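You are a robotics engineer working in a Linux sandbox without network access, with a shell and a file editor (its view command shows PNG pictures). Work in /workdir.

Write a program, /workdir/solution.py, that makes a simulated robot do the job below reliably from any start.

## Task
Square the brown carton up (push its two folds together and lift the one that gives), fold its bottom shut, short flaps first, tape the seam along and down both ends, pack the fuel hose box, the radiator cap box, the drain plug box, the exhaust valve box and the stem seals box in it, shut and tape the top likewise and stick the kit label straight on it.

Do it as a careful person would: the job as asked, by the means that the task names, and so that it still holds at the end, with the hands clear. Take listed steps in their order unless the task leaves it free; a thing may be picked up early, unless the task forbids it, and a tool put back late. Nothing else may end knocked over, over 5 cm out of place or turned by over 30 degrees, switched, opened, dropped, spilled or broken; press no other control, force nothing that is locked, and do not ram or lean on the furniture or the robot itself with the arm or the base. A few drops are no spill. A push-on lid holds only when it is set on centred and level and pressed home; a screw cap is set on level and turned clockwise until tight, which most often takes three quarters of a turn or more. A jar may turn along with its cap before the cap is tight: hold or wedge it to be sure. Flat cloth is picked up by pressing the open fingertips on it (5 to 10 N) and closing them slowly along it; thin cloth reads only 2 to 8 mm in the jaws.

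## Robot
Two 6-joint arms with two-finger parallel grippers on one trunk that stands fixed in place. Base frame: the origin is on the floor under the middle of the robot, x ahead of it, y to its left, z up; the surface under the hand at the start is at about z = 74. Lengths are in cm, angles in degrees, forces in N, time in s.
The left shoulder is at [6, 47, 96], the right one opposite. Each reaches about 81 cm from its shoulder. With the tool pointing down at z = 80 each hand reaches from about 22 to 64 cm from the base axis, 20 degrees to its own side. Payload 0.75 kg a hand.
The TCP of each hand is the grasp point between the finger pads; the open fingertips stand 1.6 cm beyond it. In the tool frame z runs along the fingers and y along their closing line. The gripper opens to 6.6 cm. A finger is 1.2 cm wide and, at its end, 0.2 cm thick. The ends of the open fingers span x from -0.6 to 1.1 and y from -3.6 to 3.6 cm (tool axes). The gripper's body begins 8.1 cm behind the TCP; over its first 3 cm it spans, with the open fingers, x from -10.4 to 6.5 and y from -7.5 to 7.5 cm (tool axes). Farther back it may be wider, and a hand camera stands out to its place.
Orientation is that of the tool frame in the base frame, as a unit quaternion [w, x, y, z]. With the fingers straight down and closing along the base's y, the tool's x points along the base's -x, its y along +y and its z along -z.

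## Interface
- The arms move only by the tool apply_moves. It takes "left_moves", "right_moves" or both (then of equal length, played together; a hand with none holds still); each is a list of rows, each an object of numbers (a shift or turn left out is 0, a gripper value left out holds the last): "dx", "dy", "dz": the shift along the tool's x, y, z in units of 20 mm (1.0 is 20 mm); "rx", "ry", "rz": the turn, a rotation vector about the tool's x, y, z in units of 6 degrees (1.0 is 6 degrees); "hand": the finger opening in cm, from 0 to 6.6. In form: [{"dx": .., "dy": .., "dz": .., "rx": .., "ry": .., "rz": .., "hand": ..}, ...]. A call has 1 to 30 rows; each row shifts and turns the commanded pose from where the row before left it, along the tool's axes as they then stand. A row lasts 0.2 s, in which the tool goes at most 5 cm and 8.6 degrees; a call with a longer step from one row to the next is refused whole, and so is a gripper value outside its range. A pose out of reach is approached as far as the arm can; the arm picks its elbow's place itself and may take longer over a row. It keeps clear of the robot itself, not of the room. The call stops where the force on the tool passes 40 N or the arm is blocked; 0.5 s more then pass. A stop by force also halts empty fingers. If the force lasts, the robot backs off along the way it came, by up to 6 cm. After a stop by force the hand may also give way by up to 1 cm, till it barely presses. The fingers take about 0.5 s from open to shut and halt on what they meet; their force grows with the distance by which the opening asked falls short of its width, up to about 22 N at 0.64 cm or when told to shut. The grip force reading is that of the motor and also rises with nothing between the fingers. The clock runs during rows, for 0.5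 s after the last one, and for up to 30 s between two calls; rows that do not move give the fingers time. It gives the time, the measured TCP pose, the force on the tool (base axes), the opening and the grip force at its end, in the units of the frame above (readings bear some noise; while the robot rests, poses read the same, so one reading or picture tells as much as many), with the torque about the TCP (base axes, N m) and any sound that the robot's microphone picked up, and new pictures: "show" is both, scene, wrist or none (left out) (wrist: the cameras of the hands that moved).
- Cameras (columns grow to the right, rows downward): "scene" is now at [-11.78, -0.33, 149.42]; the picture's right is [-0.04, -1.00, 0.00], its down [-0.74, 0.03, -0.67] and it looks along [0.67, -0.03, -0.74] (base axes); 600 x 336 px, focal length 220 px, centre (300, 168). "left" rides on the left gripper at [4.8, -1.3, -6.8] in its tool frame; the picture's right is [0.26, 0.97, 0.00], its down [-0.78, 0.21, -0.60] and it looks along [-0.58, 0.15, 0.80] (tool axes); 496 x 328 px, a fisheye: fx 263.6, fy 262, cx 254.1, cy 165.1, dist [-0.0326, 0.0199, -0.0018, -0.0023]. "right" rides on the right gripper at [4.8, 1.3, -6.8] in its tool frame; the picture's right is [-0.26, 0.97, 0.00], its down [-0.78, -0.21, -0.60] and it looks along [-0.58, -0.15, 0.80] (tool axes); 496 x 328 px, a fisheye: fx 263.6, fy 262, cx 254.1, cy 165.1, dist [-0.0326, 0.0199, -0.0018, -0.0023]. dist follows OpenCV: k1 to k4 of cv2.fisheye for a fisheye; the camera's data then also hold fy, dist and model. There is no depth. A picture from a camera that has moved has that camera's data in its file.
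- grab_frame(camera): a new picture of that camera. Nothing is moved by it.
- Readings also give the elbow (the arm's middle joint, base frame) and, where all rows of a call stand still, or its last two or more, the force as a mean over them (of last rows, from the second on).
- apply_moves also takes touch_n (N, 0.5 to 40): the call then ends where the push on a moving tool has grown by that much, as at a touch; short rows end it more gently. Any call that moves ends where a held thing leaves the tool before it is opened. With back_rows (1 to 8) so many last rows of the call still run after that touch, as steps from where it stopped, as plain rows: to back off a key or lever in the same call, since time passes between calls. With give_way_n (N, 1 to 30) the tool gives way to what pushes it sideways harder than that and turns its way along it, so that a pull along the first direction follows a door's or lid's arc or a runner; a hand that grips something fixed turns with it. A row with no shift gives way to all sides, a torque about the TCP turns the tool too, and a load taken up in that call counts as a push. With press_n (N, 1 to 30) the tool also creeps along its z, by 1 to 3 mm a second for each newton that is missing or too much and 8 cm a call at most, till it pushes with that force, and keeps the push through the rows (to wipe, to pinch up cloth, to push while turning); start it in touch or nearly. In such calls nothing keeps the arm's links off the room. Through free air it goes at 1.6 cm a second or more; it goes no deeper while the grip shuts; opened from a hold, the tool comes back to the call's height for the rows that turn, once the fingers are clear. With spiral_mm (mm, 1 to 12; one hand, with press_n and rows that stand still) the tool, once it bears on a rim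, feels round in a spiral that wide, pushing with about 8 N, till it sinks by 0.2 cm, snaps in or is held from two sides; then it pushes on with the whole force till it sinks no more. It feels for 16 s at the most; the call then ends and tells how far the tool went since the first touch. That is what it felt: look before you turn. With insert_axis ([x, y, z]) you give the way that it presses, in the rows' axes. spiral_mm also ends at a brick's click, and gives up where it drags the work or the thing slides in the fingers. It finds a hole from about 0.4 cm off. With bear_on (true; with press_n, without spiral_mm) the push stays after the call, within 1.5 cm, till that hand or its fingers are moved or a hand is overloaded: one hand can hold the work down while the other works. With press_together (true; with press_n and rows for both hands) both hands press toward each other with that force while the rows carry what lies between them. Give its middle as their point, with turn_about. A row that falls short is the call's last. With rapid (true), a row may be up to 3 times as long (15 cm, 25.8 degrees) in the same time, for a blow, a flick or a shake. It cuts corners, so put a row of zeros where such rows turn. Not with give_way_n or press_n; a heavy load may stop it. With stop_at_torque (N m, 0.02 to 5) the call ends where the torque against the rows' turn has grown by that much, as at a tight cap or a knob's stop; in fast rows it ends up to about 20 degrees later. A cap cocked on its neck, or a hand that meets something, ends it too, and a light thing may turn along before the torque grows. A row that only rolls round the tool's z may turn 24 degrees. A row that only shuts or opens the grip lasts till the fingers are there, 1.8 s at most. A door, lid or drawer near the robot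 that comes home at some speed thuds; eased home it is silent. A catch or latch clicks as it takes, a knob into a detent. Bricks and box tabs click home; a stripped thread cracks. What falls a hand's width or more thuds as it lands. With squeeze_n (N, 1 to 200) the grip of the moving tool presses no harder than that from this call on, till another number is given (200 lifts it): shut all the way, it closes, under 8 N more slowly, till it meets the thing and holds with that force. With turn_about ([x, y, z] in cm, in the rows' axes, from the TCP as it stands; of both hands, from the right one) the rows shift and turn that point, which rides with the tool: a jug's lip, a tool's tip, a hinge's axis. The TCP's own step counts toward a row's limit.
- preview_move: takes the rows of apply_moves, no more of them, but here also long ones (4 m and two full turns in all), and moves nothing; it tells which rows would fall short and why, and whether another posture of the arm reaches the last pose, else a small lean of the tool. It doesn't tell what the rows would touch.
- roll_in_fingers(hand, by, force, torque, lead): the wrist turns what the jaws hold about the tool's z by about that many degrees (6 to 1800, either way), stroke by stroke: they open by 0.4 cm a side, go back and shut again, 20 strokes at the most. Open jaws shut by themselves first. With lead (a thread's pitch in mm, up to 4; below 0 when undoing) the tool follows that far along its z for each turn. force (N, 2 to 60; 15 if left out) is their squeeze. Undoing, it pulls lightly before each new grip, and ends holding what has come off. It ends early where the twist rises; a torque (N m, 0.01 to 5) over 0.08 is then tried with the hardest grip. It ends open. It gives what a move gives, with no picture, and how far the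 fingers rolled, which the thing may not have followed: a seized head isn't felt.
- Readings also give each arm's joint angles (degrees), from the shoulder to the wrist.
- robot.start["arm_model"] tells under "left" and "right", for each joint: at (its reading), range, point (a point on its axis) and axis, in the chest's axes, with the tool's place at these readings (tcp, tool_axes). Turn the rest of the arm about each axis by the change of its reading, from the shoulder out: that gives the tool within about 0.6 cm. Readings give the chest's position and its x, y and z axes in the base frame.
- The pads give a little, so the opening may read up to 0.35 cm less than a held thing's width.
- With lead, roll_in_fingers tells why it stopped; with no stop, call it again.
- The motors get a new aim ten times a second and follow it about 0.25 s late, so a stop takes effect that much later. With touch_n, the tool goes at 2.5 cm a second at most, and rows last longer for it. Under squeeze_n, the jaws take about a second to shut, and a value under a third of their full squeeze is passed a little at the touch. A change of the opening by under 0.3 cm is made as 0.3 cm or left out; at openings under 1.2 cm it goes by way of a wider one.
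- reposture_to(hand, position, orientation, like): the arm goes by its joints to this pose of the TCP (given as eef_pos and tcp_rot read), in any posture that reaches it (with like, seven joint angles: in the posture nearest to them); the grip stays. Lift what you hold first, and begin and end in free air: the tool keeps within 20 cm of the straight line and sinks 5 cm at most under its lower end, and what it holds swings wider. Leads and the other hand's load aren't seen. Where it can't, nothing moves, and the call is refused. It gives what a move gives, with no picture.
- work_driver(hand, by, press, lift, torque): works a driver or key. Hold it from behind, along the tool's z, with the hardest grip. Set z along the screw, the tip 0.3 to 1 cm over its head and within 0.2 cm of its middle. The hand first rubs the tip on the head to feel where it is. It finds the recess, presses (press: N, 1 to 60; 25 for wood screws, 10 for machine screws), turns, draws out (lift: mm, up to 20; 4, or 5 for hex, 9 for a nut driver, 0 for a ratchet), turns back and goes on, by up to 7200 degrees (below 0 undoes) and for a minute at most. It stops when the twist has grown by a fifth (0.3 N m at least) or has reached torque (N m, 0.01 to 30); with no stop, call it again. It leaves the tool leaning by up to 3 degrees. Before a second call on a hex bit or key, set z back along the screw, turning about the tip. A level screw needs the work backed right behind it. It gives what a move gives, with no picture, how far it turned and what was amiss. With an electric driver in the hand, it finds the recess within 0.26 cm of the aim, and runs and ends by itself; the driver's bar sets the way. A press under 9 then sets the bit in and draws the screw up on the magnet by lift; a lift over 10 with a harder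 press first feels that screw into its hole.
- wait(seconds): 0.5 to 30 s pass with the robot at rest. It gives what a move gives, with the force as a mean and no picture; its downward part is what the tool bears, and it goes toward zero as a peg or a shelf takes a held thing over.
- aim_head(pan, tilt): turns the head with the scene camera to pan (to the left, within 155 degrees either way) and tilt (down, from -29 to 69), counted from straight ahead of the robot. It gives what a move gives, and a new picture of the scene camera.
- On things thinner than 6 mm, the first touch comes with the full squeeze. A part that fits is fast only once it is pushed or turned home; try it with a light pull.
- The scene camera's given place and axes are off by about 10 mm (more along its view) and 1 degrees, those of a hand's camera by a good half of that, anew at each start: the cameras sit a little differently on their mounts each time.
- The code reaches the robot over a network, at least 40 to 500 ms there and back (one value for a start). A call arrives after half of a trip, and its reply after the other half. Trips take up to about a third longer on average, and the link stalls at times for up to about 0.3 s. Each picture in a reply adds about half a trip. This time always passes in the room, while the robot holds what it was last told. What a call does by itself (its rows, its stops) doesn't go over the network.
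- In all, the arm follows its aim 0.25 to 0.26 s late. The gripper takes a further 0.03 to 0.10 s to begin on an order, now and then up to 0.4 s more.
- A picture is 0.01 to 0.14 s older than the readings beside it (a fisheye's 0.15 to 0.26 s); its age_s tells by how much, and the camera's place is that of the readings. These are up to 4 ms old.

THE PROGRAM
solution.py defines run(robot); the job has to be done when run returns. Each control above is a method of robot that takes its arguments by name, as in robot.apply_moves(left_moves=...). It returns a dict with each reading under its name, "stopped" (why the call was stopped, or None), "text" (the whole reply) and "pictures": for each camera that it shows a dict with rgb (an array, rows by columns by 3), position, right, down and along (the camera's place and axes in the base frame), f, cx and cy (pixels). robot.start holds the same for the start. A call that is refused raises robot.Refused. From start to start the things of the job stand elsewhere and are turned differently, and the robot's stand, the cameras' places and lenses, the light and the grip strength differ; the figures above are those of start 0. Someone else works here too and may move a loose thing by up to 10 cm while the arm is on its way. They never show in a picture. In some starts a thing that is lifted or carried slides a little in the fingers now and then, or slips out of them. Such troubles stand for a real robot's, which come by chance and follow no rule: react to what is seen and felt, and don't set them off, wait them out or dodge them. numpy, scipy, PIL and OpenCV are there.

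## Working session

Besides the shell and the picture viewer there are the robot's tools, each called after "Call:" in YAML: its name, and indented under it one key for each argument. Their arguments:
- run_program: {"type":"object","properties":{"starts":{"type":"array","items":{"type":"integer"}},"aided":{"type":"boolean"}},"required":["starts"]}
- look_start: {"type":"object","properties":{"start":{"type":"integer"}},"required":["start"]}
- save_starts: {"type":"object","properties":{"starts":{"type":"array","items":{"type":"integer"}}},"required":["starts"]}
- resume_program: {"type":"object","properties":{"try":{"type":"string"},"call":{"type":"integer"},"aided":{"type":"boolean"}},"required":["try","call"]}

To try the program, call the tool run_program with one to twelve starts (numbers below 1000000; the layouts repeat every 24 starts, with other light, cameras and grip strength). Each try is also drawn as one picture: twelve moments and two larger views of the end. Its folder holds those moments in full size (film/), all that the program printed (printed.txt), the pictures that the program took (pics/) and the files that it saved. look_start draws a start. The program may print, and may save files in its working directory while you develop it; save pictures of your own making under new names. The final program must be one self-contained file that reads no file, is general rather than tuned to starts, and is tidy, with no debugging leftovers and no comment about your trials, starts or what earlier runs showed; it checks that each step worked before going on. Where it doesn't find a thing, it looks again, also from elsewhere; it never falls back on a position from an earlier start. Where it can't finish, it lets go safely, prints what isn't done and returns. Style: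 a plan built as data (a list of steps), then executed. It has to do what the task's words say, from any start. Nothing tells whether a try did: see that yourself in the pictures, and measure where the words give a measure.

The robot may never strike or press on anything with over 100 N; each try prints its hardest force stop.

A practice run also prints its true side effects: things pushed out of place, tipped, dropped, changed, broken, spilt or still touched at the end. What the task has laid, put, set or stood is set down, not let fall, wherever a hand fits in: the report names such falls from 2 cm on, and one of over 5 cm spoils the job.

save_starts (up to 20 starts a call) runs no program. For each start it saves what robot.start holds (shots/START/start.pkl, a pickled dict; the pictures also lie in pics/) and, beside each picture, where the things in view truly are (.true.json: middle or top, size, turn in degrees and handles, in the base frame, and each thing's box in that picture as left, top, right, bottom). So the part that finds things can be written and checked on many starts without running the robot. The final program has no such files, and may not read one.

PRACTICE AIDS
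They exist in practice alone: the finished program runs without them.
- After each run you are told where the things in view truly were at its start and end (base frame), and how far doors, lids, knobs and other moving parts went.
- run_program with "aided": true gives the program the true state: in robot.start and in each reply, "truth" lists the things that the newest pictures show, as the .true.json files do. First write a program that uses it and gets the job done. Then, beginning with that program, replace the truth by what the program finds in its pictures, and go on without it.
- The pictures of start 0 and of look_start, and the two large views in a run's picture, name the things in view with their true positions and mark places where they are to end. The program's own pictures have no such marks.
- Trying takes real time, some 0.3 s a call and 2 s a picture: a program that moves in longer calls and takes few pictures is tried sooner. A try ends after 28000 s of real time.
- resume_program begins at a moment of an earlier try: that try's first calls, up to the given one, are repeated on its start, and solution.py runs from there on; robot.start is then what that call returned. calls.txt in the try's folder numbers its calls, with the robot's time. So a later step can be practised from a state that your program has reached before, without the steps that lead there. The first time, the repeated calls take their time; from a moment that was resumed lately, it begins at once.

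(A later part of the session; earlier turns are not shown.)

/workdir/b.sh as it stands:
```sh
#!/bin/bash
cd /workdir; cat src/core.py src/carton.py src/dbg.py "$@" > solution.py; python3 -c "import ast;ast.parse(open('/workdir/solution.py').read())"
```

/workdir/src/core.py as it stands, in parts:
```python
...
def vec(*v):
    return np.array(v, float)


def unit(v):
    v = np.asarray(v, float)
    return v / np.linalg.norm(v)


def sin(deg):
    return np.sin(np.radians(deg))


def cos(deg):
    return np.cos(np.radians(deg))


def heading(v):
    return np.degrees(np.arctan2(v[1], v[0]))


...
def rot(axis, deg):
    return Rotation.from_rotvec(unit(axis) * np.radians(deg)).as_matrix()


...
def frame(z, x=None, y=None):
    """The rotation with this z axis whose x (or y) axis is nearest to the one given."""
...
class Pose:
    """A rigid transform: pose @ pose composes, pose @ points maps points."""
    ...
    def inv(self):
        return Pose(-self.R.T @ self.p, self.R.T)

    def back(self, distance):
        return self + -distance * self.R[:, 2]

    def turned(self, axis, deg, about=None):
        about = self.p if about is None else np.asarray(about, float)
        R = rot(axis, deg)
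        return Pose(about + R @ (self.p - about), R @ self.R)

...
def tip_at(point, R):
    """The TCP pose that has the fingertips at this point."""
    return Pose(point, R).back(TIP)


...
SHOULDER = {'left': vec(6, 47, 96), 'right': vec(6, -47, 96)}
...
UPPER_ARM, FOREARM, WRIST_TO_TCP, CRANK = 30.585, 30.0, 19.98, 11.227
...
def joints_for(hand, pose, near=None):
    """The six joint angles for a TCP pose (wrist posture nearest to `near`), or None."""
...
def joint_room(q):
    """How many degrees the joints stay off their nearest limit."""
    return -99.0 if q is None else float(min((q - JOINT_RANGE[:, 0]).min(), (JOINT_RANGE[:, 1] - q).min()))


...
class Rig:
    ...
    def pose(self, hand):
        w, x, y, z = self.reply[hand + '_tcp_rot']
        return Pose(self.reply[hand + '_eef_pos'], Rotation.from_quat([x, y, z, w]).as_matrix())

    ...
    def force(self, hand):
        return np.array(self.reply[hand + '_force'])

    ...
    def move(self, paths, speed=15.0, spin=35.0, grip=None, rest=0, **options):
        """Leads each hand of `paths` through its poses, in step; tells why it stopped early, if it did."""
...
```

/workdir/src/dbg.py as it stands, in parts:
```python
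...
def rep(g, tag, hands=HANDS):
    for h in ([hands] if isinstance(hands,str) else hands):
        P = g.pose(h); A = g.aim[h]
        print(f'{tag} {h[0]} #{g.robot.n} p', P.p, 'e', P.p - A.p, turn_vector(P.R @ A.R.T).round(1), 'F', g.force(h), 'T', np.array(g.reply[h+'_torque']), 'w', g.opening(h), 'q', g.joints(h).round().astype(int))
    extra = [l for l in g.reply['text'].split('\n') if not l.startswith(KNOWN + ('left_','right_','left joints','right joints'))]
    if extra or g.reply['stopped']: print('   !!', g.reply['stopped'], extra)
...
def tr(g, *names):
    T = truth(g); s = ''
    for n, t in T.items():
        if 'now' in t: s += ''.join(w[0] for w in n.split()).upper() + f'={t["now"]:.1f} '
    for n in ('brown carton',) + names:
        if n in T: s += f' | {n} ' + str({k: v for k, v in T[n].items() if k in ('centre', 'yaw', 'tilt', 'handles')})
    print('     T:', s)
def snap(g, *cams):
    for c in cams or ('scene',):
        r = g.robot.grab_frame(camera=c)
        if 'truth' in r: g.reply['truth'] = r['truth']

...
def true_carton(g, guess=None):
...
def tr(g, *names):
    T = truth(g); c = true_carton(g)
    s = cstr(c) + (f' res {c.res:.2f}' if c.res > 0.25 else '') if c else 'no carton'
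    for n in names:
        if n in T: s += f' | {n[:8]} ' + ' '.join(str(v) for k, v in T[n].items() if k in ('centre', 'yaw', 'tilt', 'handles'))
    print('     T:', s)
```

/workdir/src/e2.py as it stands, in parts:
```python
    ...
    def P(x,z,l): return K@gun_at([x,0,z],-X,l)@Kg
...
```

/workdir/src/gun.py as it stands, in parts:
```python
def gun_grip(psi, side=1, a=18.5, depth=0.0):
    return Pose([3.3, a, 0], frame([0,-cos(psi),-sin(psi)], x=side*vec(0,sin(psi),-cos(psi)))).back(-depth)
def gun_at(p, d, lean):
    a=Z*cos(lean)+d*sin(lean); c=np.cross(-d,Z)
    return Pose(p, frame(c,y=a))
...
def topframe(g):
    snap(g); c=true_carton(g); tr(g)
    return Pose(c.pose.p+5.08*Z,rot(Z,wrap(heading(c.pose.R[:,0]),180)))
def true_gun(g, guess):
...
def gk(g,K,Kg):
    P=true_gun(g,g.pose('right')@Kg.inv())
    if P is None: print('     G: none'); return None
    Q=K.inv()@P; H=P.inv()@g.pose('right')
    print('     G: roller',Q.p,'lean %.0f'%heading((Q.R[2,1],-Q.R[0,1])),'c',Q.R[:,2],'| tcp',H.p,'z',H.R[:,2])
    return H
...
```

```bash
cd /workdir && cat src/e2.py; for r in 029 030 031 032; do echo == $r; cut -c1-220 runs/${r}_start5/printed.txt | grep -v '^ *$'; done; ls runs/031_start5 runs/031_start5/*/; cat tools.py; cat mont.py
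```

```text
def main(g, mem):
    h='right'
    K=topframe(g); Kg=gk(g,K,gun_grip(80,1,18.8))
    def P(x,z,l): return K@gun_at([x,0,z],-X,l)@Kg
    g.move({h:P(-1,0.5,10)},speed=5); rep(g,'more',h)
    a=g.aim['left']
    g.move({'left':[a+vec(-4,0,2),a+vec(-4,15,4),view('left',[30,-5.5,92],[22,18,106])]}); snap(g,'scene','left'); tr(g)
    for x,z,l in [(-3,6,10),(-7,6,10),(-7,0.5,20),(-11,0.5,40),(-13.3,0,65),(-12.8,-3,75),(-12.8,-6,75),(-12.8,-6,40),(-13.5,-6,25),(-20,-4,25)]:
        g.move({h:P(x,z,l)},speed=5); rep(g,f'{x,z,l}',h); snap(g,'left'); gk(g,K,Kg); tr(g)
== 029
resumed (np.float64(0.05999999999999517), 180, '../027_start5/state2.pkl')
     T: p [36.89 -6.25 87.62] u [-1.    0.03  0.  ] w [-0. -0. -1.] sq 87.7 bot[f1 r98 b-0 l96] top[f0]
f(0, 15, 30) l #183 p [37.47  3.95 91.07] e [0.3  0.52 0.07] [-0.   0.   0.1] F [-3.4  9.4  1.3] T [-0.02  0.05 -0.08] w 0.0 q [ 39  25 105  87  44 -29]
f(0, 15, 30) r #183 p [ 36.91 -14.59  99.43] e [ 0.23 -0.96  0.49] [-0.  -0.2 -0.4] F [ -3.5 -10.4   1.6] T [-0.07  0.11  0.09] w 0.0 q [ 33   4 107  42  52  13]
     T: p [36.92 -5.88 87.82] u [-1.    0.03 -0.  ] w [-0.   -0.02 -1.  ] sq 87.8 bot[f12 r98 b-0 l96] top[b1]
f(45, 60) l #185 p [37.63  4.11 91.04] e [0.46 0.68 0.04] [ 0.1 -0.   0.2] F [-3.7  9.5  0.9] T [ 0.02  0.06 -0.11] w 0.0 q [ 39  25 105  86  44 -29]
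f(45, 60) r #185 p [ 37.18 -12.58  97.69] e [ 0.43 -1.14  0.58] [-0.2 -0.5 -0.7] F [ -4.1 -11.9   4. ] T [-0.14  0.05  0.11] w 0.0 q [ 35   8 106  42  48  14]
     T: p [36.9  -5.7  87.62] u [-1.    0.03  0.  ] w [-0.  0. -1.] sq 87.7 bot[f46 r98 b-0 l96] top[b4]
f(75, 90, 110) l #187 p [37.55  4.05 91.03] e [0.38 0.62 0.03] [0.1 0.  0. ] F [-4.   8.3  1. ] T [-0.01  0.05 -0.08] w 0.0 q [ 39  25 105  86  44 -29]
f(75, 90, 110) r #187 p [ 37.54 -10.79  94.77] e [ 0.77 -0.18  2.26] [ 2.  -1.7 -0.9] F [ 1.1 -6.  14.3] T [0.02 0.12 0.07] w 0.0 q [ 37  12 107  49  42   6]
     T: p [36.99 -5.77 87.62] u [-1.    0.03  0.  ] w [-0.  0. -1.] sq 88.1 bot[f90 r98 b-0 l96] top[b4]
     T: p [36.99 -5.77 87.62] u [-1.    0.03  0.  ] w [-0.  0. -1.] sq 88.1 bot[f90 r98 b-0 l96] top[b4]
f(0, 15, 30) l #191 p [37.69  2.59 99.25] e [0.49 0.98 0.31] [ 0.2 -0.2  0.4] F [-3.2 10.1 -0.2] T [ 0.05  0.13 -0.1 ] w 0.0 q [45 20 84 36 52 26]
f(0, 15, 30) r #191 p [ 37.54 -10.71  94.74] e [ 0.77 -0.1   2.23] [ 2.2 -1.6 -1. ] F [ 1.  -4.8 14.6] T [0.1  0.07 0.04] w 0.0 q [ 37  12 107  50  42   6]
     T: p [37.   -5.68 87.62] u [-1.    0.03 -0.  ] w [ 0. -0. -1.] sq 88.1 bot[f90 r98 b16 l96] top[f0]
f(45, 60) l #193 p [37.67  0.22 97.98] e [0.53 0.81 0.87] [-0.2 -0.5  0.5] F [-3.5  9.8  3.7] T [ 0.05  0.12 -0.14] w 0.0 q [47 24 82 36 50 28]
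f(45, 60) r #193 p [ 37.54 -10.71  94.74] e [ 0.77 -0.1   2.23] [ 2.2 -1.6 -1. ] F [ 1.6 -5.2 14.1] T [0.1  0.08 0.04] w 0.0 q [ 37  12 107  50  42   6]
     T: p [37.   -5.68 87.62] u [-1.    0.03 -0.  ] w [ 0. -0. -1.] sq 88.1 bot[f90 r98 b41 l96] top[f0]
f(75, 90) l #195 p [37.55 -1.38 96.06] e [0.44 0.2  1.63] [-1.2 -0.7  0.6] F [1.4 1.7 7.8] T [ 0.05  0.13 -0.02] w 0.0 q [48 26 81 38 46 26]
f(75, 90) r #195 p [ 37.54 -10.71  94.74] e [ 0.77 -0.1   2.23] [ 2.2 -1.6 -1. ] F [ 1.2 -2.8 13.1] T [0.05 0.03 0.1 ] w 0.0 q [ 37  12 107  50  42   6]
     T: p [37.   -5.69 87.62] u [-1.    0.03 -0.  ] w [ 0. -0. -1.] sq 88.1 bot[f90 r98 b64 l96] top[f0]
     T: p [37.   -5.69 87.62] u [-1.    0.03 -0.  ] w [ 0. -0. -1.] sq 88.1 bot[f90 r98 b64 l96] top[f0]
     T: p [36.3  -5.58 87.62] u [-1.    0.02  0.  ] w [-0. -0. -1.] sq 92.1 bot[f90 r98 b78 l96] top[f-0]
hold l #201 p [28.34 -5.41 95.21] e [0.47 0.03 3.08] [-0.2 -2.5 -1. ] F [-4.5  3.6 22.5] T [1.05 0.04 0.37] w 6.6 q [ 82  38  66 -49  72  93]
hold r #201 p [ 37.54 -10.68  94.7 ] e [ 0.77 -0.07  2.19] [ 2.1 -1.6 -1. ] F [-1.  -7.7 16.5] T [ 0.07  0.06 -0.01] w 0.0 q [ 37  12 107  50  42   6]
     T: p [36.3  -6.24 87.62] u [-1.    0.02  0.  ] w [-0.  0. -1.] sq 92.1 bot[f87 r98 b90 l96] top[b-2 l0]
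above r #207 p [ 31.68 -49.33  82.91] e [ 0.09  0.36 -0.46] [1.8 0.6 0.1] F [ 1.6 -0.6 -3. ] T [-0.06  0.   -0.03] w 6.6 q [ -30   14  132   38   61 -146]
at r #209 p [ 31.78 -44.2   76.85] e [0.7  0.34 0.45] [ 1.  -1.1  0.1] F [ 1.9 -0.4  0.8] T [0.08 0.05 0.01] w 6.6 q [ -20   24  137   52   48 -156]
grip r #210 p [ 31.68 -44.21  76.75] e [0.6  0.33 0.35] [ 1.  -0.9  0. ] F [ 2.  -2.6  6.6] T [ 0.11 -0.02 -0.02] w 2.21 q [ -20   24  137   52   47 -156]
ready r #213 p [ 52.21  -7.24 109.4 ] e [-0.07 -0.62 -0.39] [ 0.   1.1 -0.4] F [-8.8 -4.1 -8.4] T [ 0.2   0.07 -0.05] w 2.18 q [ 30  31  52  40  67 111]
     G: ([54.4, -8.4, 105.8], -80.0, 59, [[51.8, -3.4, 113.5]], 'in tool', array([[-3.66,  1.64,  1.74],
       [ 5.63,  0.12,  0.17]])) []
     T: p [36.75 -5.65 87.63] u [-1.   -0.04  0.  ] w [-0.  0. -1.] sq 92.0 bot[f86 r98 b90 l96] top[l0]
END call 214                                                                                                                                                                                                                
== 030
resumed (np.float64(0.07000000000000561), 214, '../029_start5/state2.pkl')
     T: p [36.75 -5.65 87.63] u [-1.   -0.04  0.  ] w [-0.  0. -1.] sq 92.0 bot[f86 r98 b90 l96] top[l0]
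     G: roller [ 13.63 -10.44   0.51] lean 5 c [-0.14 -0.85  0.52] | tcp [ 3.27 17.91  1.1 ] z [ 0.   -0.17 -0.99]
     G: roller [15.93 -0.44 -2.7 ] lean 3 c [ 0.1 -1.   0. ] | tcp [ 3.64 17.94  1.08] z [ 0.1  -0.19 -0.98]
(16, -5, -8) r #218 p [ 58.9   -5.93 104.39] e [ 0.02 -0.04 -0.57] [-0.3  0.8  0.2] F [-3.1 -1.6 -4. ] T [0.02 0.1  0.12] w 2.18 q [22 50 45 79 66 97]
     G: roller [16.   -0.38 -5.87] lean -9 c [-0.04 -1.    0.03] | tcp [ 3.47 18.25  1.07] z [ 0.05 -0.17 -0.98]
     T: p [36.75 -5.65 87.63] u [-1.   -0.04  0.  ] w [-0.  0. -1.] sq 92.0 bot[f86 r98 b90 l96] top[l0]
(12.6, -5, -8) r #221 p [57.21 -6.49 94.81] e [0. 0. 0.] [0. 0. 0.] F [-3.  -1.7 -2.7] T [ 0.02 -0.15  0.02] w 2.18 q [23 50 59 81 63 88]
   !! stopped in row 4 (right hand): the arm was blocked; the commanded pose is now the measured one []
     G: roller [ 13.33  -1.15 -14.95] lean -11 c [-0.07 -1.    0.07] | tcp [ 3.77 18.05  1.07] z [ 0.02 -0.22 -0.98]
     T: p [36.78 -5.65 87.61] u [-1.   -0.04  0.  ] w [-0. -0. -1.] sq 91.6 bot[f86 r98 b90 l96] top[]
(12.6, -2.5, -5) r #224 p [ 55.37  -6.35 105.33] e [ 0.8  -0.3  -2.43] [-1.   1.6 -0.3] F [ 9.2  2.7 -5.7] T [ 0.03 -0.16  0.14] w 2.18 q [24 39 62 82 62 88]
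     G: roller [13.5   0.06 -5.24] lean -4 c [-0.07 -1.   -0.  ] | tcp [ 3.79 18.2   1.06] z [ 0.03 -0.22 -0.98]
     T: p [36.65 -5.64 87.63] u [-1.   -0.04  0.  ] w [-0.  0. -1.] sq 90.5 bot[f85 r98 b89 l96] top[l0]
(12.8, 0, 0) r #227 p [ 54.04  -6.29 108.41] e [ 0.82 -0.19 -2.23] [-0.6  1.9 -0.2] F [10.4  4.5 -3.9] T [ 0.04 -0.03  0.08] w 2.18 q [24 34 65 82 61 85]
     G: roller [13.65  0.36 -2.53] lean 0 c [-0.07 -1.   -0.02] | tcp [ 3.82 18.23  1.06] z [ 0.02 -0.22 -0.97]
     T: p [36.65 -5.64 87.63] u [-1.   -0.04  0.  ] w [-0.  0. -1.] sq 90.5 bot[f85 r98 b89 l96] top[l0]
(12, 1, 5) r #230 p [ 51.83  -6.4  109.7 ] e [ 0.99 -0.21 -2.19] [-1.4  1.1 -0.2] F [10.5  3.6 -3.6] T [-0.07 -0.26  0.13] w 2.18 q [26 28 72 83 59 78]
     G: roller [13.19  0.06 -1.44] lean 6 c [-0.02 -1.   -0.02] | tcp [ 3.85 18.15  1.01] z [ 0.07 -0.23 -0.97]
     T: p [36.24 -5.5  87.63] u [-1.   -0.04  0.  ] w [-0.  0. -1.] sq 87.7 bot[f85 r98 b89 l96] top[l0]
(9, 0.5, 15) r #233 p [ 45.7   -6.72 109.93] e [ 1.04 -0.3  -1.54] [-1.1  0.7 -0.3] F [ 9.6  3.7 -4.5] T [ 0.   -0.38  0.05] w 2.18 q [29 17 92 91 53 58]
     G: roller [10.14  0.52 -0.93] lean 17 c [-0.02 -1.   -0.05] | tcp [ 4.11 17.8   1.02] z [ 0.05 -0.26 -0.97]
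     T: p [33.26 -5.17 87.62] u [-1.   -0.05  0.  ] w [-0.  0. -1.] sq 87.7 bot[f84 r98 b89 l96] top[l0]
(5, 0.5, 20) r #236 p [ 40.25  -6.97 110.14] e [ 1.17 -0.34 -1.16] [-1.2 -0.8 -0.6] F [11.   3.8 -4.3] T [-0.02 -0.59  0.06] w 2.18 q [ 33   8 105  97  49  45]
   !! None ['heard: rip']
     G: roller [ 6.77  0.75 -0.26] lean 24 c [-0.03 -1.   -0.07] | tcp [ 4.09 17.64  1.05] z [ 0.04 -0.27 -0.96]
     T: p [29.87 -4.93 87.61] u [-1.   -0.06  0.  ] w [-0.  0. -1.] sq 87.7 bot[f84 r98 b89 l96] top[]
(2, 0.5, 20) r #239 p [ 37.12  -7.12 111.1 ] e [ 1.04 -0.37 -0.2 ] [-0.7 -1.7 -0.6] F [ 8.5  2.8 -1.2] T [-0.11 -0.64 -0.02] w 2.31 q [ 36   2 110 100  47  43]
     G: roller [5.64 0.54 1.25] lean 30 c [ 0.   -1.   -0.05] | tcp [ 4.12 17.56  1.1 ] z [ 0.05 -0.27 -0.96]
     T: p [29.76 -5.11 87.62] u [-1.   -0.04  0.  ] w [-0. -0. -1.] sq 87.7 bot[f84 r98 b90 l96] top[]
END call 241                                                                                                                                                                                                                
== 031
resumed (np.float64(0.0999999999999778), 229, '../030_start5/state2.pkl')
     T: p [36.65 -5.63 87.63] u [-1.   -0.04  0.  ] w [-0.  0. -1.] sq 90.6 bot[f85 b89 l96] top[l0]
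     G: roller [13.77  0.55 -3.02] lean 0 c [-0.06 -1.   -0.04] | tcp [ 3.78 18.74  1.06] z [ 0.04 -0.24 -0.97]
(13, 3, 5) r #231 p [ 52.88  -6.24 112.15] e [ 1.07 -0.16 -2.56] [-1.   2.3 -0.8] F [ 1.7  0.1 -6.6] T [ 0.01 -0.05 -0.1 ] w 2.18 q [25 32 60 74 64 93]
     G: roller [13.31 -0.42  0.54] lean 2 c [-0.05 -1.    0.02] | tcp [ 3.69 18.75  1.05] z [ 0.01 -0.24 -0.97]
     T: p [36.65 -5.6  87.63] u [-1.   -0.04  0.  ] w [-0. -0. -1.] sq 90.6 bot[f85 r98 b89 l96] top[l0]
(13, 6, 15) r #234 p [ 49.43  -6.23 115.82] e [ 0.95 -0.02 -1.97] [-1.1  2.6 -0.3] F [ 8.2  4.6 -3.3] T [-0.09  0.16  0.08] w 2.18 q [27 23 68 74 60 85]
     G: roller [12.64 -0.42  3.95] lean 11 c [ 0.   -1.    0.02] | tcp [ 3.78 18.77  1.01] z [ 0.06 -0.25 -0.97]
     T: p [36.65 -5.57 87.63] u [-1.   -0.04  0.  ] w [-0. -0. -1.] sq 90.5 bot[f85 r98 b89 l96] top[l0]
(10, 6, 20) r #237 p [ 44.71  -6.37 116.04] e [ 0.88  0.03 -1.57] [-1.   2.2 -0.3] F [ 7.9  4.1 -2.3] T [-0.09  0.17  0.07] w 2.18 q [30 14 82 78 55 74]
     G: roller [ 9.45 -0.11  4.38] lean 16 c [ 0.01 -1.    0.  ] | tcp [ 4.01 18.57  0.97] z [ 0.06 -0.26 -0.96]
     T: p [36.65 -5.57 87.63] u [-1.   -0.04  0.  ] w [-0. -0. -1.] sq 90.5 bot[f85 r98 b89 l96] top[l0]
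(6, 4, 20) r #240 p [ 40.47  -6.45 114.38] e [ 0.64  0.11 -1.23] [-0.9  2.1 -0.3] F [ 6.8  4.3 -3.5] T [-0.08  0.15  0.1 ] w 2.18 q [33  7 94 82 51 68]
     G: roller [5.48 0.07 2.86] lean 17 c [ 0.03 -1.   -0.  ] | tcp [ 3.96 18.47  1.  ] z [ 0.07 -0.27 -0.96]
     T: p [36.65 -5.57 87.63] u [-1.   -0.04  0.  ] w [-0. -0. -1.] sq 90.5 bot[f85 r98 b89 l96] top[l0]
(5, 0.5, 20) r #243 p [ 39.24  -6.62 112.67] e [ 0.41 -0.02  0.56] [ 0.6 -0.2 -0.5] F [5.8 1.9 3.3] T [-0.18 -0.09  0.07] w 2.18 q [ 34   6 101  89  49  58]
   !! None ['heard: rip']
     G: roller [4.85 0.58 1.44] lean 20 c [ 0.01 -1.   -0.04] | tcp [ 4.03 18.27  0.99] z [ 0.05 -0.27 -0.96]
     T: p [36.65 -5.5  87.63] u [-1.   -0.04  0.  ] w [-0. -0. -1.] sq 90.5 bot[f91 r98 b90 l96] top[l0]
(2, 0.5, 20) r #246 p [ 36.3   -6.75 112.6 ] e [ 0.46 -0.03  0.49] [ 0.6 -0.3 -0.3] F [5.4 3.1 3.4] T [ 0.04 -0.13  0.11] w 2.18 q [ 36   1 106  90  47  56]
   !! None ['heard: rip']
     G: roller [1.85 0.59 1.45] lean 20 c [ 0.03 -1.   -0.04] | tcp [ 4.04 18.19  0.98] z [ 0.07 -0.28 -0.96]
     T: p [36.65 -5.5  87.62] u [-1.   -0.04  0.  ] w [-0. -0. -1.] sq 90.5 bot[f91 b90 l96] top[l0]
END call 248                                                                                                                                                                                                                
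== 032
resumed (np.float64(0.030000000000001137), 248, '../031_start5/state2.pkl')
     T: p [36.65 -5.5  87.63] u [-1.   -0.04  0.  ] w [-0. -0. -1.] sq 90.5 bot[f91 r98 b90 l96] top[l0]
     G: roller [1.85 0.46 1.45] lean 20 c [ 0.03 -1.   -0.04] | tcp [ 4.03 18.2   0.98] z [ 0.07 -0.28 -0.96]
more r #250 p [ 36.26  -6.83 112.88] e [-0.23 -0.35  1.05] [ 0.9 -0.4 -0.4] F [-3.3 -1.7 -0.3] T [ 0.1  -0.01 -0.02] w 2.18 q [ 36   1 105  85  47  70]
   !! None ['heard: rip']
     T: p [36.6  -5.47 87.62] u [-1.   -0.04  0.  ] w [-0.  0. -1.] sq 90.5 bot[f91 r98 b90 l96] top[]
(-3, 6, 10) r #254 p [ 34.86  -6.52 115.73] e [ 0.37  0.05 -1.6 ] [-1.4  2.  -0.4] F [ 0.6 -0.1 -6.9] T [ 0.03  0.13 -0.03] w 2.18 q [ 38  -2 100  76  47  84]
     G: roller [-2.83 -1.02  4.06] lean 9 c [-0.02 -1.    0.05] | tcp [ 3.81 18.58  0.9 ] z [ 0.06 -0.25 -0.97]
     T: p [36.59 -5.47 87.63] u [-1.   -0.05  0.  ] w [-0.  0. -1.] sq 90.5 bot[f91 r98 b90 l96] top[b-0]
(-7, 6, 10) r #256 p [ 30.93  -6.67 116.52] e [ 0.43  0.06 -0.81] [-1.   0.8 -0. ] F [ 6.   4.  -2.7] T [-0.03  0.09  0.08] w 2.18 q [ 42  -8 106  75  43  84]
     G: roller [-6.58 -0.65  4.83] lean 9 c [-0.04 -1.    0.04] | tcp [ 3.85 18.58  0.91] z [ 0.04 -0.25 -0.97]
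     T: p [36.59 -5.47 87.63] u [-1.   -0.05  0.  ] w [-0.  0. -1.] sq 90.5 bot[f91 r98 b90 l96] top[b-0]
(-7, 0.5, 20) r #258 p [ 27.5   -6.87 112.44] e [ 0.25 -0.    0.75] [ 0.6 -0.2 -0.1] F [3.4 3.3 3. ] T [-0.23 -0.02  0.09] w 2.18 q [ 48 -12 120  94  34  55]
   !! None ['heard: snap, rip']
     G: roller [-6.74  0.26  1.36] lean 20 c [-0.01 -1.   -0.02] | tcp [ 3.99 18.12  0.93] z [ 0.06 -0.28 -0.96]
     T: p [36.59 -5.46 87.63] u [-1.   -0.05  0.  ] w [-0.  0. -1.] sq 90.5 bot[f91 r98 b90 l96] top[b-0]
(-11, 0.5, 40) r #260 p [ 17.27  -7.03 109.46] e [ 0.18  0.26 -0.28] [-0.8  0.5 -0.4] F [ 3.6  5.  -4.6] T [0.08 0.13 0.09] w 2.18 q [ 70 -21 136 152  17 -15]
   !! None ['heard: rip']
     G: roller [-10.45   0.91   1.51] lean 41 c [-0.02 -1.   -0.05] | tcp [ 3.32 17.43  0.97] z [ 0.01 -0.32 -0.95]
     T: p [36.59 -5.45 87.63] u [-1.   -0.05  0.  ] w [-0.  0. -1.] sq 90.5 bot[f91 r98 b90 l96] top[b-0]
TROUBLE the right hand cannot reach [ 15.  -7. 108.] [ 77.2  -20.8  141.2  178.37  22.38 -46.53]
END call 261                                                                                                                                                                                                                
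runs/031_start5:
calls.txt
film
film.png
pics
printed.txt
solution.py
state2.pkl

runs/031_start5/film/:
00_377s.png
01_391s.png
02_391s.png
03_393s.png
04_396s.png
05_398s.png
06_398s.png
07_400s.png
08_403s.png
09_405s.png
10_405s.png
11_405s.png

runs/031_start5/pics/:
275_scene.json
275_scene.png
277_scene.json
277_scene.png
278_left.json
278_left.png
280_scene.json
280_scene.png
281_left.json
281_left.png
283_scene.json
283_scene.png
284_left.json
284_left.png
286_scene.json
286_scene.png
287_left.json
287_left.png
289_scene.json
289_scene.png
290_left.json
290_left.png
292_scene.json
292_scene.png
293_left.json
293_left.png
import numpy as np, cv2, json, glob
from scipy.spatial.transform import Rotation as Rot
np.set_printoptions(precision=2,suppress=True,linewidth=170)
def load(f):
    d=json.load(open(f[:-4]+'.json')); d={k:(np.array(v) if isinstance(v,list) else v) for k,v in d.items()}
    d['rgb']=cv2.imread(f)[:,:,::-1].copy(); return d
def project(c,P):
    P=np.asarray(P,float); Q=(P-c['position'])@np.column_stack([c['right'],c['down'],c['along']])
    if 'dist' in c:
        r=np.hypot(Q[...,0],Q[...,1])+1e-9; t=np.arctan2(r,Q[...,2]); k=c['dist']
        td=t*(1+k[0]*t**2+k[1]*t**4+k[2]*t**6+k[3]*t**8); td=np.where(t>1.4,10,td)
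        return np.stack([c['cx']+c['f']*td*Q[...,0]/r,c['cy']+c['fy']*td*Q[...,1]/r],-1)
    return np.stack([c['cx']+c['f']*Q[...,0]/Q[...,2],c['cy']+c['f']*Q[...,1]/Q[...,2]],-1)
def ortho(c,x0,x1,y0,y1,z,s,grid=5):
    xs=x1-np.arange(int((x1-x0)*s))/s; ys=y1-np.arange(int((y1-y0)*s))/s
    P=np.stack([*np.meshgrid(xs,ys,indexing='ij'),np.full((len(xs),len(ys)),z)],-1)
    uv=project(c,P).astype(np.float32)-0.5
    im=cv2.remap(c['rgb'],uv[...,0],uv[...,1],cv2.INTER_CUBIC)
    if grid:
        for x in range(int(np.ceil(x0/grid))*grid,int(x1)+1,grid):
            r=int((x1-x)*s); im[min(r,len(im)-1),::3]=(0,255,255); cv2.putText(im,str(x),(2,r-2),0,0.4,(0,255,255))
        for y in range(int(np.ceil(y0/grid))*grid,int(y1)+1,grid):
            r=int((y1-y)*s); im[::3,min(r,im.shape[1]-1)]=(0,255,255); cv2.putText(im,str(y),(r+2,12),0,0.4,(0,255,255))
    return im
def save(f,im): cv2.imwrite(f,np.ascontiguousarray(im[:,:,::-1]) if im.ndim==3 else im)
#!/usr/bin/env python3
# usage: mont.py out cols scale rot files...
import sys
from PIL import Image, ImageDraw
out,cols,sc,rot=sys.argv[1],int(sys.argv[2]),float(sys.argv[3]),int(sys.argv[4]); fs=sys.argv[5:]
ims=[]
for f in fs:
    crop=None
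    if '@' in f: f,c=f.split('@'); crop=tuple(map(int,c.split(',')))
    im=Image.open(f).convert('RGB')
    if crop: im=im.crop(crop)
    if rot and 'scene' not in f and 'film' not in f: im=im.rotate(180)
    im=im.resize((int(im.width*sc),int(im.height*sc)),Image.LANCZOS)
    ImageDraw.Draw(im).text((3,3),'/'.join(f.split('/')[-3::2]),fill=(255,255,0)); ims.append(im)
w=max(i.width for i in ims);h=max(i.height for i in ims)
W=Image.new('RGB',(w*min(cols,len(ims)),h*((len(ims)+cols-1)//cols)))
for i,im in enumerate(ims): W.paste(im,((i%cols)*w,(i//cols)*h))
W.save(out)
```

View /workdir/start0/pics/000_scene.png

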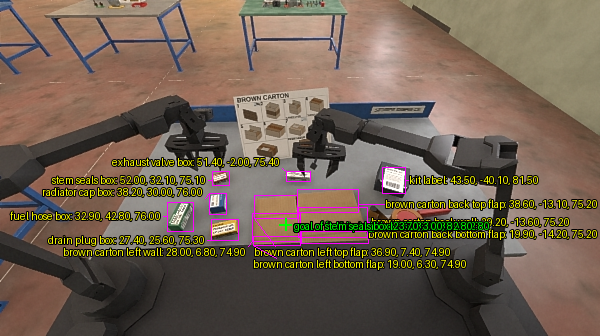

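```bash
cd /workdir && cat > /tmp/k1.py <<'EOF'
exec(open('/workdir/src/core.py').read()); exec(open('/workdir/src/gun.py').read())
np.set_printoptions(precision=1,suppress=True,linewidth=170)
def load(h,P,q,gun):
    s=SHOULDER[h]; w=P.back(20).p-s; u=unit([w[0],w[1],0])
    re=UPPER_ARM*sin(q[1]+CRANK); rw=w@u; rt=(P.p-s)@u
    return .553*re+.37*(re+rw)+.7*(.55*rw+.45*rt)+.37*((gun-s)@u)
def ev(cx,cy,hd,psi,l0,l1,verbose=False):
    worst=[99,0,99,99]
    for top in (92.9,84.5):
        K=Pose([cx,cy,top],rot(Z,hd)); q=None
        pts=[(-13.6,-5,l0),(-13.6,0,l0),(-12,1.25,l0/2),(-11,1.25,0),(0,1.25,10),(11,1.25,30),(12.5,1,50),(13.6,0,l1),(13.6,-5,l1)]
        for x,z,l in pts:
            G=K@gun_at([x,0,z],X,l); P=G@gun_grip(psi,1,18.6); q=joints_for('right',P,q)
            if q is None: return None
            L=load('right',P,q,G@[4.5,12,0]); e=G@[3.3,29.4,0]
            if verbose: print(x,z,l,P.p,q,round(L),e)
            worst=[min(worst[0],joint_room(q)),max(worst[1],L),min(worst[2],abs(q[4])),min(worst[3],P.p[0],P.back(20).p[0])]
    return worst
for psi in (48,65,80):
    print('psi',psi)
    for cx,cy in ((36,-6),(40,-6),(36,-12),(40,-12),(44,-12),(40,-18)):
        s=''
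        for hd in (100,115,130,145,160,175):
            w=ev(cx,cy,hd,psi,-45,65); s+=f' | {hd}: '+(' '.join('%3.0f'%v for v in w) if w else '      none     ')
        print(cx,cy,s)
EOF
python3 /tmp/k1.py; python3 -c "
import json
for t in json.load(open('/workdir/shots/5/pics/000_scene.true.json')):
    if 'carton' not in t['name']: print({k:v for k,v in t.items() if k!='box'})
" 2>&1 | cut -c1-200
```

```text
psi 48
36 -6  | 100:       none      | 115:       none      | 130:       none      | 145: -51 102  28  -6 | 160:       none      | 175:       none     
40 -6  | 100:       none      | 115:       none      | 130:       none      | 145: -51 110  27  -2 | 160:       none      | 175:       none     
36 -12  | 100:       none      | 115:       none      | 130: -58 106  27  -2 | 145: -61 100  25  -6 | 160:       none      | 175:       none     
40 -12  | 100:       none      | 115:       none      | 130: -55 106  29   2 | 145: -61 108  25  -2 | 160:       none      | 175:       none     
44 -12  | 100:       none      | 115:       none      | 130: -51 107  30   6 | 145:       none      | 160:       none      | 175:       none     
40 -18  | 100:       none      | 115:       none      | 130: -59  95  27   2 | 145: -70 107  25  -2 | 160:       none      | 175:       none     
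psi 65
36 -6  | 100:       none      | 115:       none      | 130: -59 111   4  -1 | 145: -57  97   5  -4 | 160:   8 112  16  -5 | 175:       none     
40 -6  | 100:       none      | 115:       none      | 130: -54 111   7   3 | 145: -57 105   0  -0 | 160:       none      | 175:       none     
36 -12  | 100:       none      | 115:       none      | 130:  19 100  13  -1 | 145: -64  95   3  -4 | 160:  11 109  23  -5 | 175:       none     
40 -12  | 100:       none      | 115:       none      | 130:  20 100  15   3 | 145:  21 102   7  -0 | 160:       none      | 175:       none     
44 -12  | 100:       none      | 115:       none      | 130: -56 101  10   7 | 145:  13 110  11   4 | 160:       none      | 175:       none     
40 -18  | 100:       none      | 115: -65 104   5   8 | 130: -62  89   8   3 | 145:  21 101  15  -0 | 160:       none      | 175:       none     
psi 80
36 -6  | 100:       none      | 115:       none      | 130: -87 106  11   0 | 145: -81  94  10  -2 | 160: -54 109  20  -1 | 175:       none     
40 -6  | 100:       none      | 115:       none      | 130: -84 107  12   4 | 145: -67 102  10   2 | 160: -46 116  16   3 | 175:       none     
36 -12  | 100:       none      | 115: -93 109  15   5 | 130: -83  95  17   0 | 145: -70  92  12  -2 | 160: -54 105  18  -1 | 175:       none     
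40 -12  | 100:       none      | 115: -97 110  12   9 | 130: -80  96  16   4 | 145: -64  99  16   2 | 160: -45 113  14   3 | 175:       none     
44 -12  | 100:       none      | 115: -96 111  10  13 | 130: -76  97  12   8 | 145: -58 106  19   6 | 160:       none      | 175:       none     
40 -18  | 100: -96 111  16  15 | 115: -88  99  11   9 | 130: -76  85  10   4 | 145: -62  98  24   2 | 160: -54 111  12   3 | 175:       none     
Traceback (most recent call last):
  File "<string>", line 4, in <module>
    if 'carton' not in t['name']: print({k:v for k,v in t.items() if k!='box'})
                       ~^^^^^^^^
TypeError: string indices must be integers, not 'str'
```

```bash
cd /workdir && sed -i '/^for psi/,$d' /tmp/k1.py && cat > /tmp/k2.py <<'EOF'
exec(open('/tmp/k1.py').read())
ev(38,-10,145,48,-20,50,True)
for psi in (48,65):
    print('psi',psi)
    for cx,cy in ((36,-6),(40,-6),(36,-12),(40,-12),(44,-12)):
        s=''
        for hd in (115,130,145,160,175):
            w=ev(cx,cy,hd,psi,-20,50); s+=f' | {hd}: '+(' '.join('%3.0f'%v for v in w) if w else '      none     ')
        print(cx,cy,s)
EOF
python3 /tmp/k2.py; python3 -c "
import json
d=json.load(open('/workdir/shots/5/pics/000_scene.true.json')); print(d.keys())
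for t in list(d.values())[-1]:
    if 'carton' not in t['name']: print({k:v for k,v in t.items() if k!='box'})
" 2>&1 | cut -c1-200
```

```text
-13.6 -5 -20 [ 56.9 -23.2 104.2] [ 11.   23.2  75.2  50.2  62.3 128.3] 88 [ 59.9 -25.3 114.4]
-13.6 0 -20 [ 56.9 -23.2 109.2] [ 11.   22.5  66.8  47.1  68.4 135.8] 88 [ 59.9 -25.3 119.4]
-12 1.25 -10.0 [ 53.1 -20.6 111.9] [ 17.7  13.   74.8  38.7  60.4 137.3] 80 [ 54.7 -21.7 122.5]
-11 1.25 0 [ 49.7 -18.2 112.8] [ 25.3   5.8  82.6  28.2  51.3 140.6] 73 [ 49.7 -18.2 123.6]
0 1.25 10 [ 38. -10. 113.] [ 50.5  -3.9  94.1  -5.   41.2 173.3] 63 [ 36.5  -8.9 123.7]
11 1.25 30 [ 23.7   0.  111.9] [ 84.5   5.7  87.7 -50.1  59.  212.1] 70 [ 19.3   3.1 121.3]
12.5 1 50 [ 17.8   4.1 108.4] [ 96.5  19.4  80.8 -66.3  73.1 215.4] 81 [ 11.    8.9 115.3]
13.6 0 50 [ 16.9   4.8 107.4] [ 97.5  21.3  79.9 -66.5  73.7 216.8] 82 [ 10.1   9.5 114.3]
13.6 -5 50 [ 16.9   4.8 102.4] [ 97.5  23.9  85.7 -69.   70.5 224.9] 84 [ 10.1   9.5 109.3]
-13.6 -5 -20 [ 56.9 -23.2  95.8] [ 11.   27.7  84.6  57.2  54.1 115.1] 90 [ 59.9 -25.3 106. ]
-13.6 0 -20 [ 56.9 -23.2 100.8] [ 11.   24.6  79.6  52.8  58.7 123. ] 89 [ 59.9 -25.3 111. ]
-12 1.25 -10.0 [ 53.1 -20.6 103.5] [ 17.7  14.6  88.6  46.1  48.9 124.5] 81 [ 54.7 -21.7 114.1]
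-11 1.25 0 [ 49.7 -18.2 104.3] [ 25.3   7.5  96.5  36.7  38.  128.6] 74 [ 49.7 -18.2 115.2]
0 1.25 10 [ 38.  -10.  104.6] [ 50.5  -1.6 107.8  -7.6  25.3 176.4] 64 [ 36.5  -8.9 115.3]
11 1.25 30 [ 23.7   0.  103.5] [ 84.5   8.8 100.  -59.1  50.  227.5] 71 [ 19.3   3.1 112.9]
12.5 1 50 [ 17.8   4.1 100. ] [ 96.5  24.3  89.9 -70.9  68.  229.3] 83 [ 11.    8.9 106.9]
13.6 0 50 [16.9  4.8 99. ] [ 97.5  26.4  88.6 -70.9  68.6 230.3] 85 [ 10.1   9.5 105.9]
13.6 -5 50 [16.9  4.8 94. ] [ 97.5  31.   91.5 -73.8  66.4 238. ] 86 [ 10.1   9.5 100.9]
psi 48
36 -6  | 115:       none      | 130:       none      | 145: -57  94  28  -2 | 160: -68 104  27  -3 | 175:       none     
40 -6  | 115:       none      | 130:       none      | 145: -57  97  27   2 | 160:       none      | 175:       none     
36 -12  | 115:       none      | 130: -58  98  27   1 | 145: -66  85  25  -2 | 160: -75  99  29  -3 | 175:       none     
40 -12  | 115:       none      | 130: -55  99  29   5 | 145: -65  93  25   2 | 160:       none      | 175:       none     
44 -12  | 115:       none      | 130: -53 100  30   9 | 145: -65 102  27   6 | 160:       none      | 175:       none     
psi 65
36 -6  | 115:       none      | 130: -59 104   4   1 | 145: -63  89   5  -1 | 160:  32 100  16  -0 | 175:       none     
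40 -6  | 115:       none      | 130: -54 105   7   5 | 145: -63  93   0   3 | 160:  24 107  20   4 | 175:       none     
36 -12  | 115: -73 106   8   6 | 130:  32  92  13   1 | 145: -70  82   3  -1 | 160:  35  95  23  -0 | 175: -59 108   9   2
40 -12  | 115: -69 108   6  10 | 130:  32  93  15   5 | 145:  33  90   7   3 | 160:  27 103  18   4 | 175:       none     
44 -12  | 115: -64 110   3  14 | 130: -59  95  10   9 | 145:  35  98  11   7 | 160:       none      | 175:       none     
dict_keys(['time_s', 'things'])
{'name': 'fuel hose box', 'centre': [31.5, 28.2, 76.0], 'size': [10.0, 4.5, 4.0], 'yaw': 21.0, 'tilt': 0, 'foot_top_z': [74.0, 78.0]}
{'name': 'radiator cap box', 'centre': [42.8, 32.2, 76.0], 'size': [6.2, 5.5, 4.0], 'yaw': 180.0, 'tilt': 0, 'foot_top_z': [74.0, 78.0]}
{'name': 'drain plug box', 'centre': [57.0, 28.3, 75.3], 'size': [9.0, 4.8, 2.6], 'yaw': -42.0, 'tilt': 0, 'foot_top_z': [74.0, 76.6]}
{'name': 'exhaust valve box', 'centre': [46.1, 44.4, 75.4], 'size': [10.5, 2.8, 2.8], 'yaw': -96.0, 'tilt': 0, 'foot_top_z': [74.0, 76.8]}
{'name': 'stem seals box', 'centre': [26.6, 38.4, 75.1], 'size': [6.0, 4.5, 2.2], 'yaw': 62.0, 'tilt': 0, 'foot_top_z': [74.0, 76.2]}
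{'name': 'kit label', 'centre': [53.5, -40.5, 81.5], 'size': [7.6, 11.4, 0.0], 'yaw': -90.0, 'tilt': 0, 'foot_top_z': [81.4, 81.6]}
```

View /workdir/runs/032_start5/film.png

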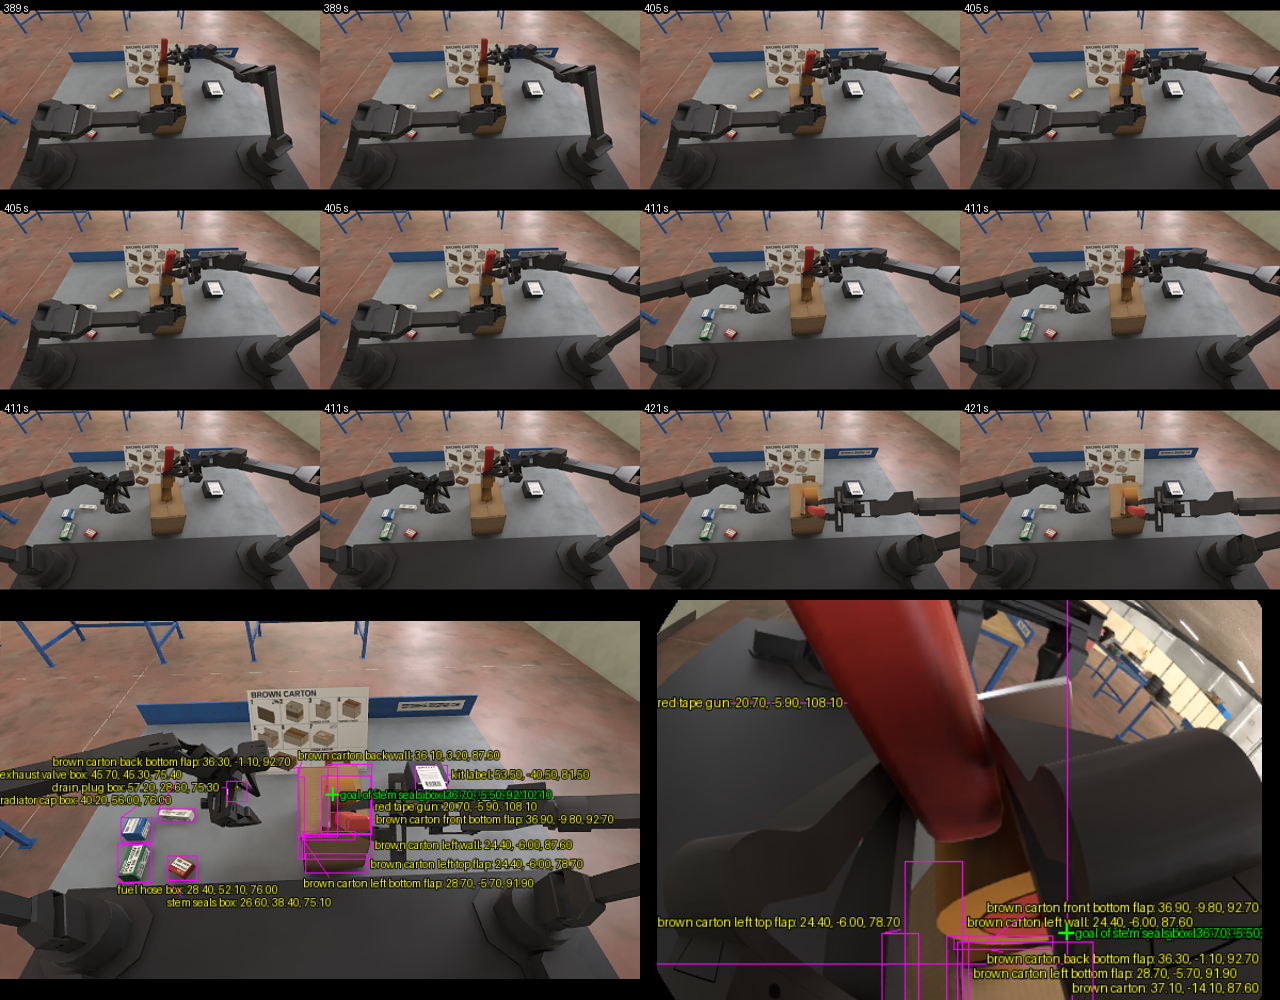

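```bash
cd /workdir && cat >> src/gun.py <<'EOF'
def heard(g):
    return ' '.join(l for l in g.reply['text'].split('\n') if l.startswith('heard')) + (' STOP '+g.reply['stopped'][:60] if g.reply['stopped'] else '')
def gq(g,K,Kg,tag,cam='scene'):
    hd=heard(g); F=g.force('right'); T=np.array(g.reply['right_torque']); snap(g,cam)
    c=true_carton(g); P=true_gun(g,g.pose('right')@Kg.inv())
    K2=Pose(c.pose.p+5.08*Z,K.R) if c else K
    s=f'{tag} F{(K.R.T@F).round(1)} T{(K.R.T@T)[1]:.2f} dK{(K.R.T@(K2.p-K.p))[:2].round(1)}'
    if P is not None:
        Q=K2.inv()@P; s+=f' roller{Q.p.round(1)} lean {heading((Q.R[2,1],Q.R[0,1])):.0f} c{Q.R[:,2]}'
    print(s,hd)
    return P is not None and P.inv()@g.pose('right')
EOF
cat > src/e2.py <<'EOF'
def main(g, mem):
    h='right'
    K=topframe(g); Kg=gk(g,K,gun_grip(80,1,18.8)); K=K.turned(Z,180)
    def P(x,z,l,y=0): return K@gun_at([x,y,z],X,l)@Kg
    g.move({h:P(2,0.5,10)},speed=5); print(heard(g))
    for l in (-10,-25,-35,-42):
        g.move({h:P(2,0.8,l)},speed=5); gq(g,K,Kg,f'tilt {l}')
    g.move({h:P(0,9,0)},speed=8); gq(g,K,Kg,'lift')
    g.move({h:P(-8,9,0,12)}); gq(g,K,Kg,'away')
    a=g.aim['left']; R=frame([0,sin(40),-cos(40)],x=-Y)
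    hold=lambda z: tip_at([0,-3,z],R)
    g.move({'left':[a+vec(0,0,5),K@hold(4),K@hold(-1.5)]}); rep(g,'hold','left')
    K2=Pose([38,-10,K.p[2]],rot(Z,155))
    g.move({'left':K2@hold(-1.5)},speed=5,spin=15); snap(g); tr(g); rep(g,'moved','left')
    g.move({'left':K2@hold(5)})
EOF
./b.sh src/gun.py src/e2.py
```

```text
(no output)
```

Call:
resume_program:
  try: "031_start5"
  call: 241
  aided: true

```text
start 5: the program ran to its end; ended at 428 s after 18 calls; force stops 0; side effects: kit tape gun is still touched; picture: runs/033_start5/film.png
truly, at the start (base frame, cm): brown carton middle [38.5, 8.5, 74.2], turned -90.0 degrees; fuel hose box middle [31.5, 28.2, 76.0], turned 21.0 degrees; brown carton inside top [34.0, 8.5, 82.8], turned -90.0 degrees; radiator cap box middle [42.8, 32.2, 76.0], turned 180.0 degrees; drain plug box middle [57.0, 28.3, 75.3], turned -42.0 degrees; exhaust valve box middle [46.1, 44.4, 75.4], turned -96.0 degrees; stem seals box middle [26.6, 38.4, 75.1], turned 62.0 degrees; kit label middle [53.5, -40.5, 81.5], turned -90.0 degrees; brown carton back bottom flap middle [29.1, -8.5, 75.2], turned to 0.0 degrees (shut 90.0, open 0.0); brown carton back wall middle [38.5, -8.5, 75.2], turned to 178.0 degrees (shut 90.0, open 0.0); brown carton front bottom flap middle [29.1, 8.5, 74.2], turned to 0.0 degrees (shut 90.0, open 0.0); brown carton left bottom flap middle [29.5, 12.0, 74.9], turned to 0.0 degrees (shut 90.0, open 0.0); brown carton left wall middle [38.5, 12.0, 74.9], turned to 2.0 degrees (shut 90.0, open 0.0); brown carton back top flap middle [47.9, -8.5, 75.2], turned to 0.0 degrees (shut 90.0, open 0.0); brown carton front top flap middle [47.9, 8.5, 74.2], turned to 0.0 degrees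 (shut 90.0, open 0.0); brown carton left top flap middle [47.5, 12.0, 74.9], turned to 0.0 degrees (shut 90.0, open 0.0)
truly, at the end (base frame, cm): brown carton middle [37.1, -14.0, 87.6], turned 2.0 degrees; fuel hose box middle [28.4, 52.1, 76.0], turned 3.0 degrees; brown carton inside top [36.7, -5.3, 92.1], turned 2.0 degrees; radiator cap box middle [40.2, 56.0, 76.0], turned -179.0 degrees; drain plug box middle [57.2, 28.6, 75.3], turned -42.0 degrees; exhaust valve box middle [45.7, 45.3, 75.4], turned -97.0 degrees; stem seals box middle [26.6, 38.4, 75.1], turned 62.0 degrees; kit label middle [53.5, -40.5, 81.5], turned -90.0 degrees; red tape gun middle [50.4, -17.5, 115.1], turned -151.0 degrees; brown carton front bottom flap middle [36.9, -9.6, 92.7], turned to 90.6 degrees (shut 90.0, open 0.0); brown carton right bottom flap middle [44.5, -5.0, 91.7], turned to 98.2 degrees (shut 90.0, open 0.0); brown carton back bottom flap middle [36.4, -0.9, 92.7], turned to 90.5 degrees (shut 90.0, open 0.0); brown carton left bottom flap middle [28.8, -5.6, 91.9], turned to 95.7 degrees (shut 90.0, open 0.0); brown carton right wall middle [48.8, -4.7, 87.6], turned to 90.5 degrees (shut 90.0, open 0.0); brown carton back wall middle [36.2, 3.4, 87.6], turned to 89.5 degrees (shut 90.0, open 0.0); brown carton left wall middle [24.5, -5.8, 87.6], turned to 90.5 degrees (shut 90.0, open 0.0)
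truly, parts that move: brown carton back bottom flap turns from 90 (shut) to 0 (open) degrees: 0 at the start, 0 to 90.5 on the way, 90.5 at the end; brown carton back wall turns from 90 (shut) to 0 (open) degrees: 178 at the start, 89.5 to 178 on the way, 89.5 at the end; brown carton front bottom flap turns from 90 (shut) to 0 (open) degrees: 0 at the start, 0 to 90.7 on the way, 90.6 at the end; brown carton left bottom flap turns from 90 (shut) to 0 (open) degrees: 0 at the start, 0 to 95.7 on the way, 95.7 at the end; brown carton left wall turns from 90 (shut) to 0 (open) degrees: 2 at the start, 2 to 90.5 on the way, 90.5 at the end; brown carton back top flap turns from 90 (shut) to 0 (open) degrees: 0 at the start, 0 to 0 on the way, 0 at the end; brown carton front top flap turns from 90 (shut) to 0 (open) degrees: 0 at the start, 0 to 0 on the way, 0 at the end; brown carton left top flap turns from 90 (shut) to 0 (open) degrees: 0 at the start, 0 to 0.4 on the way, 0.4 at the end
```

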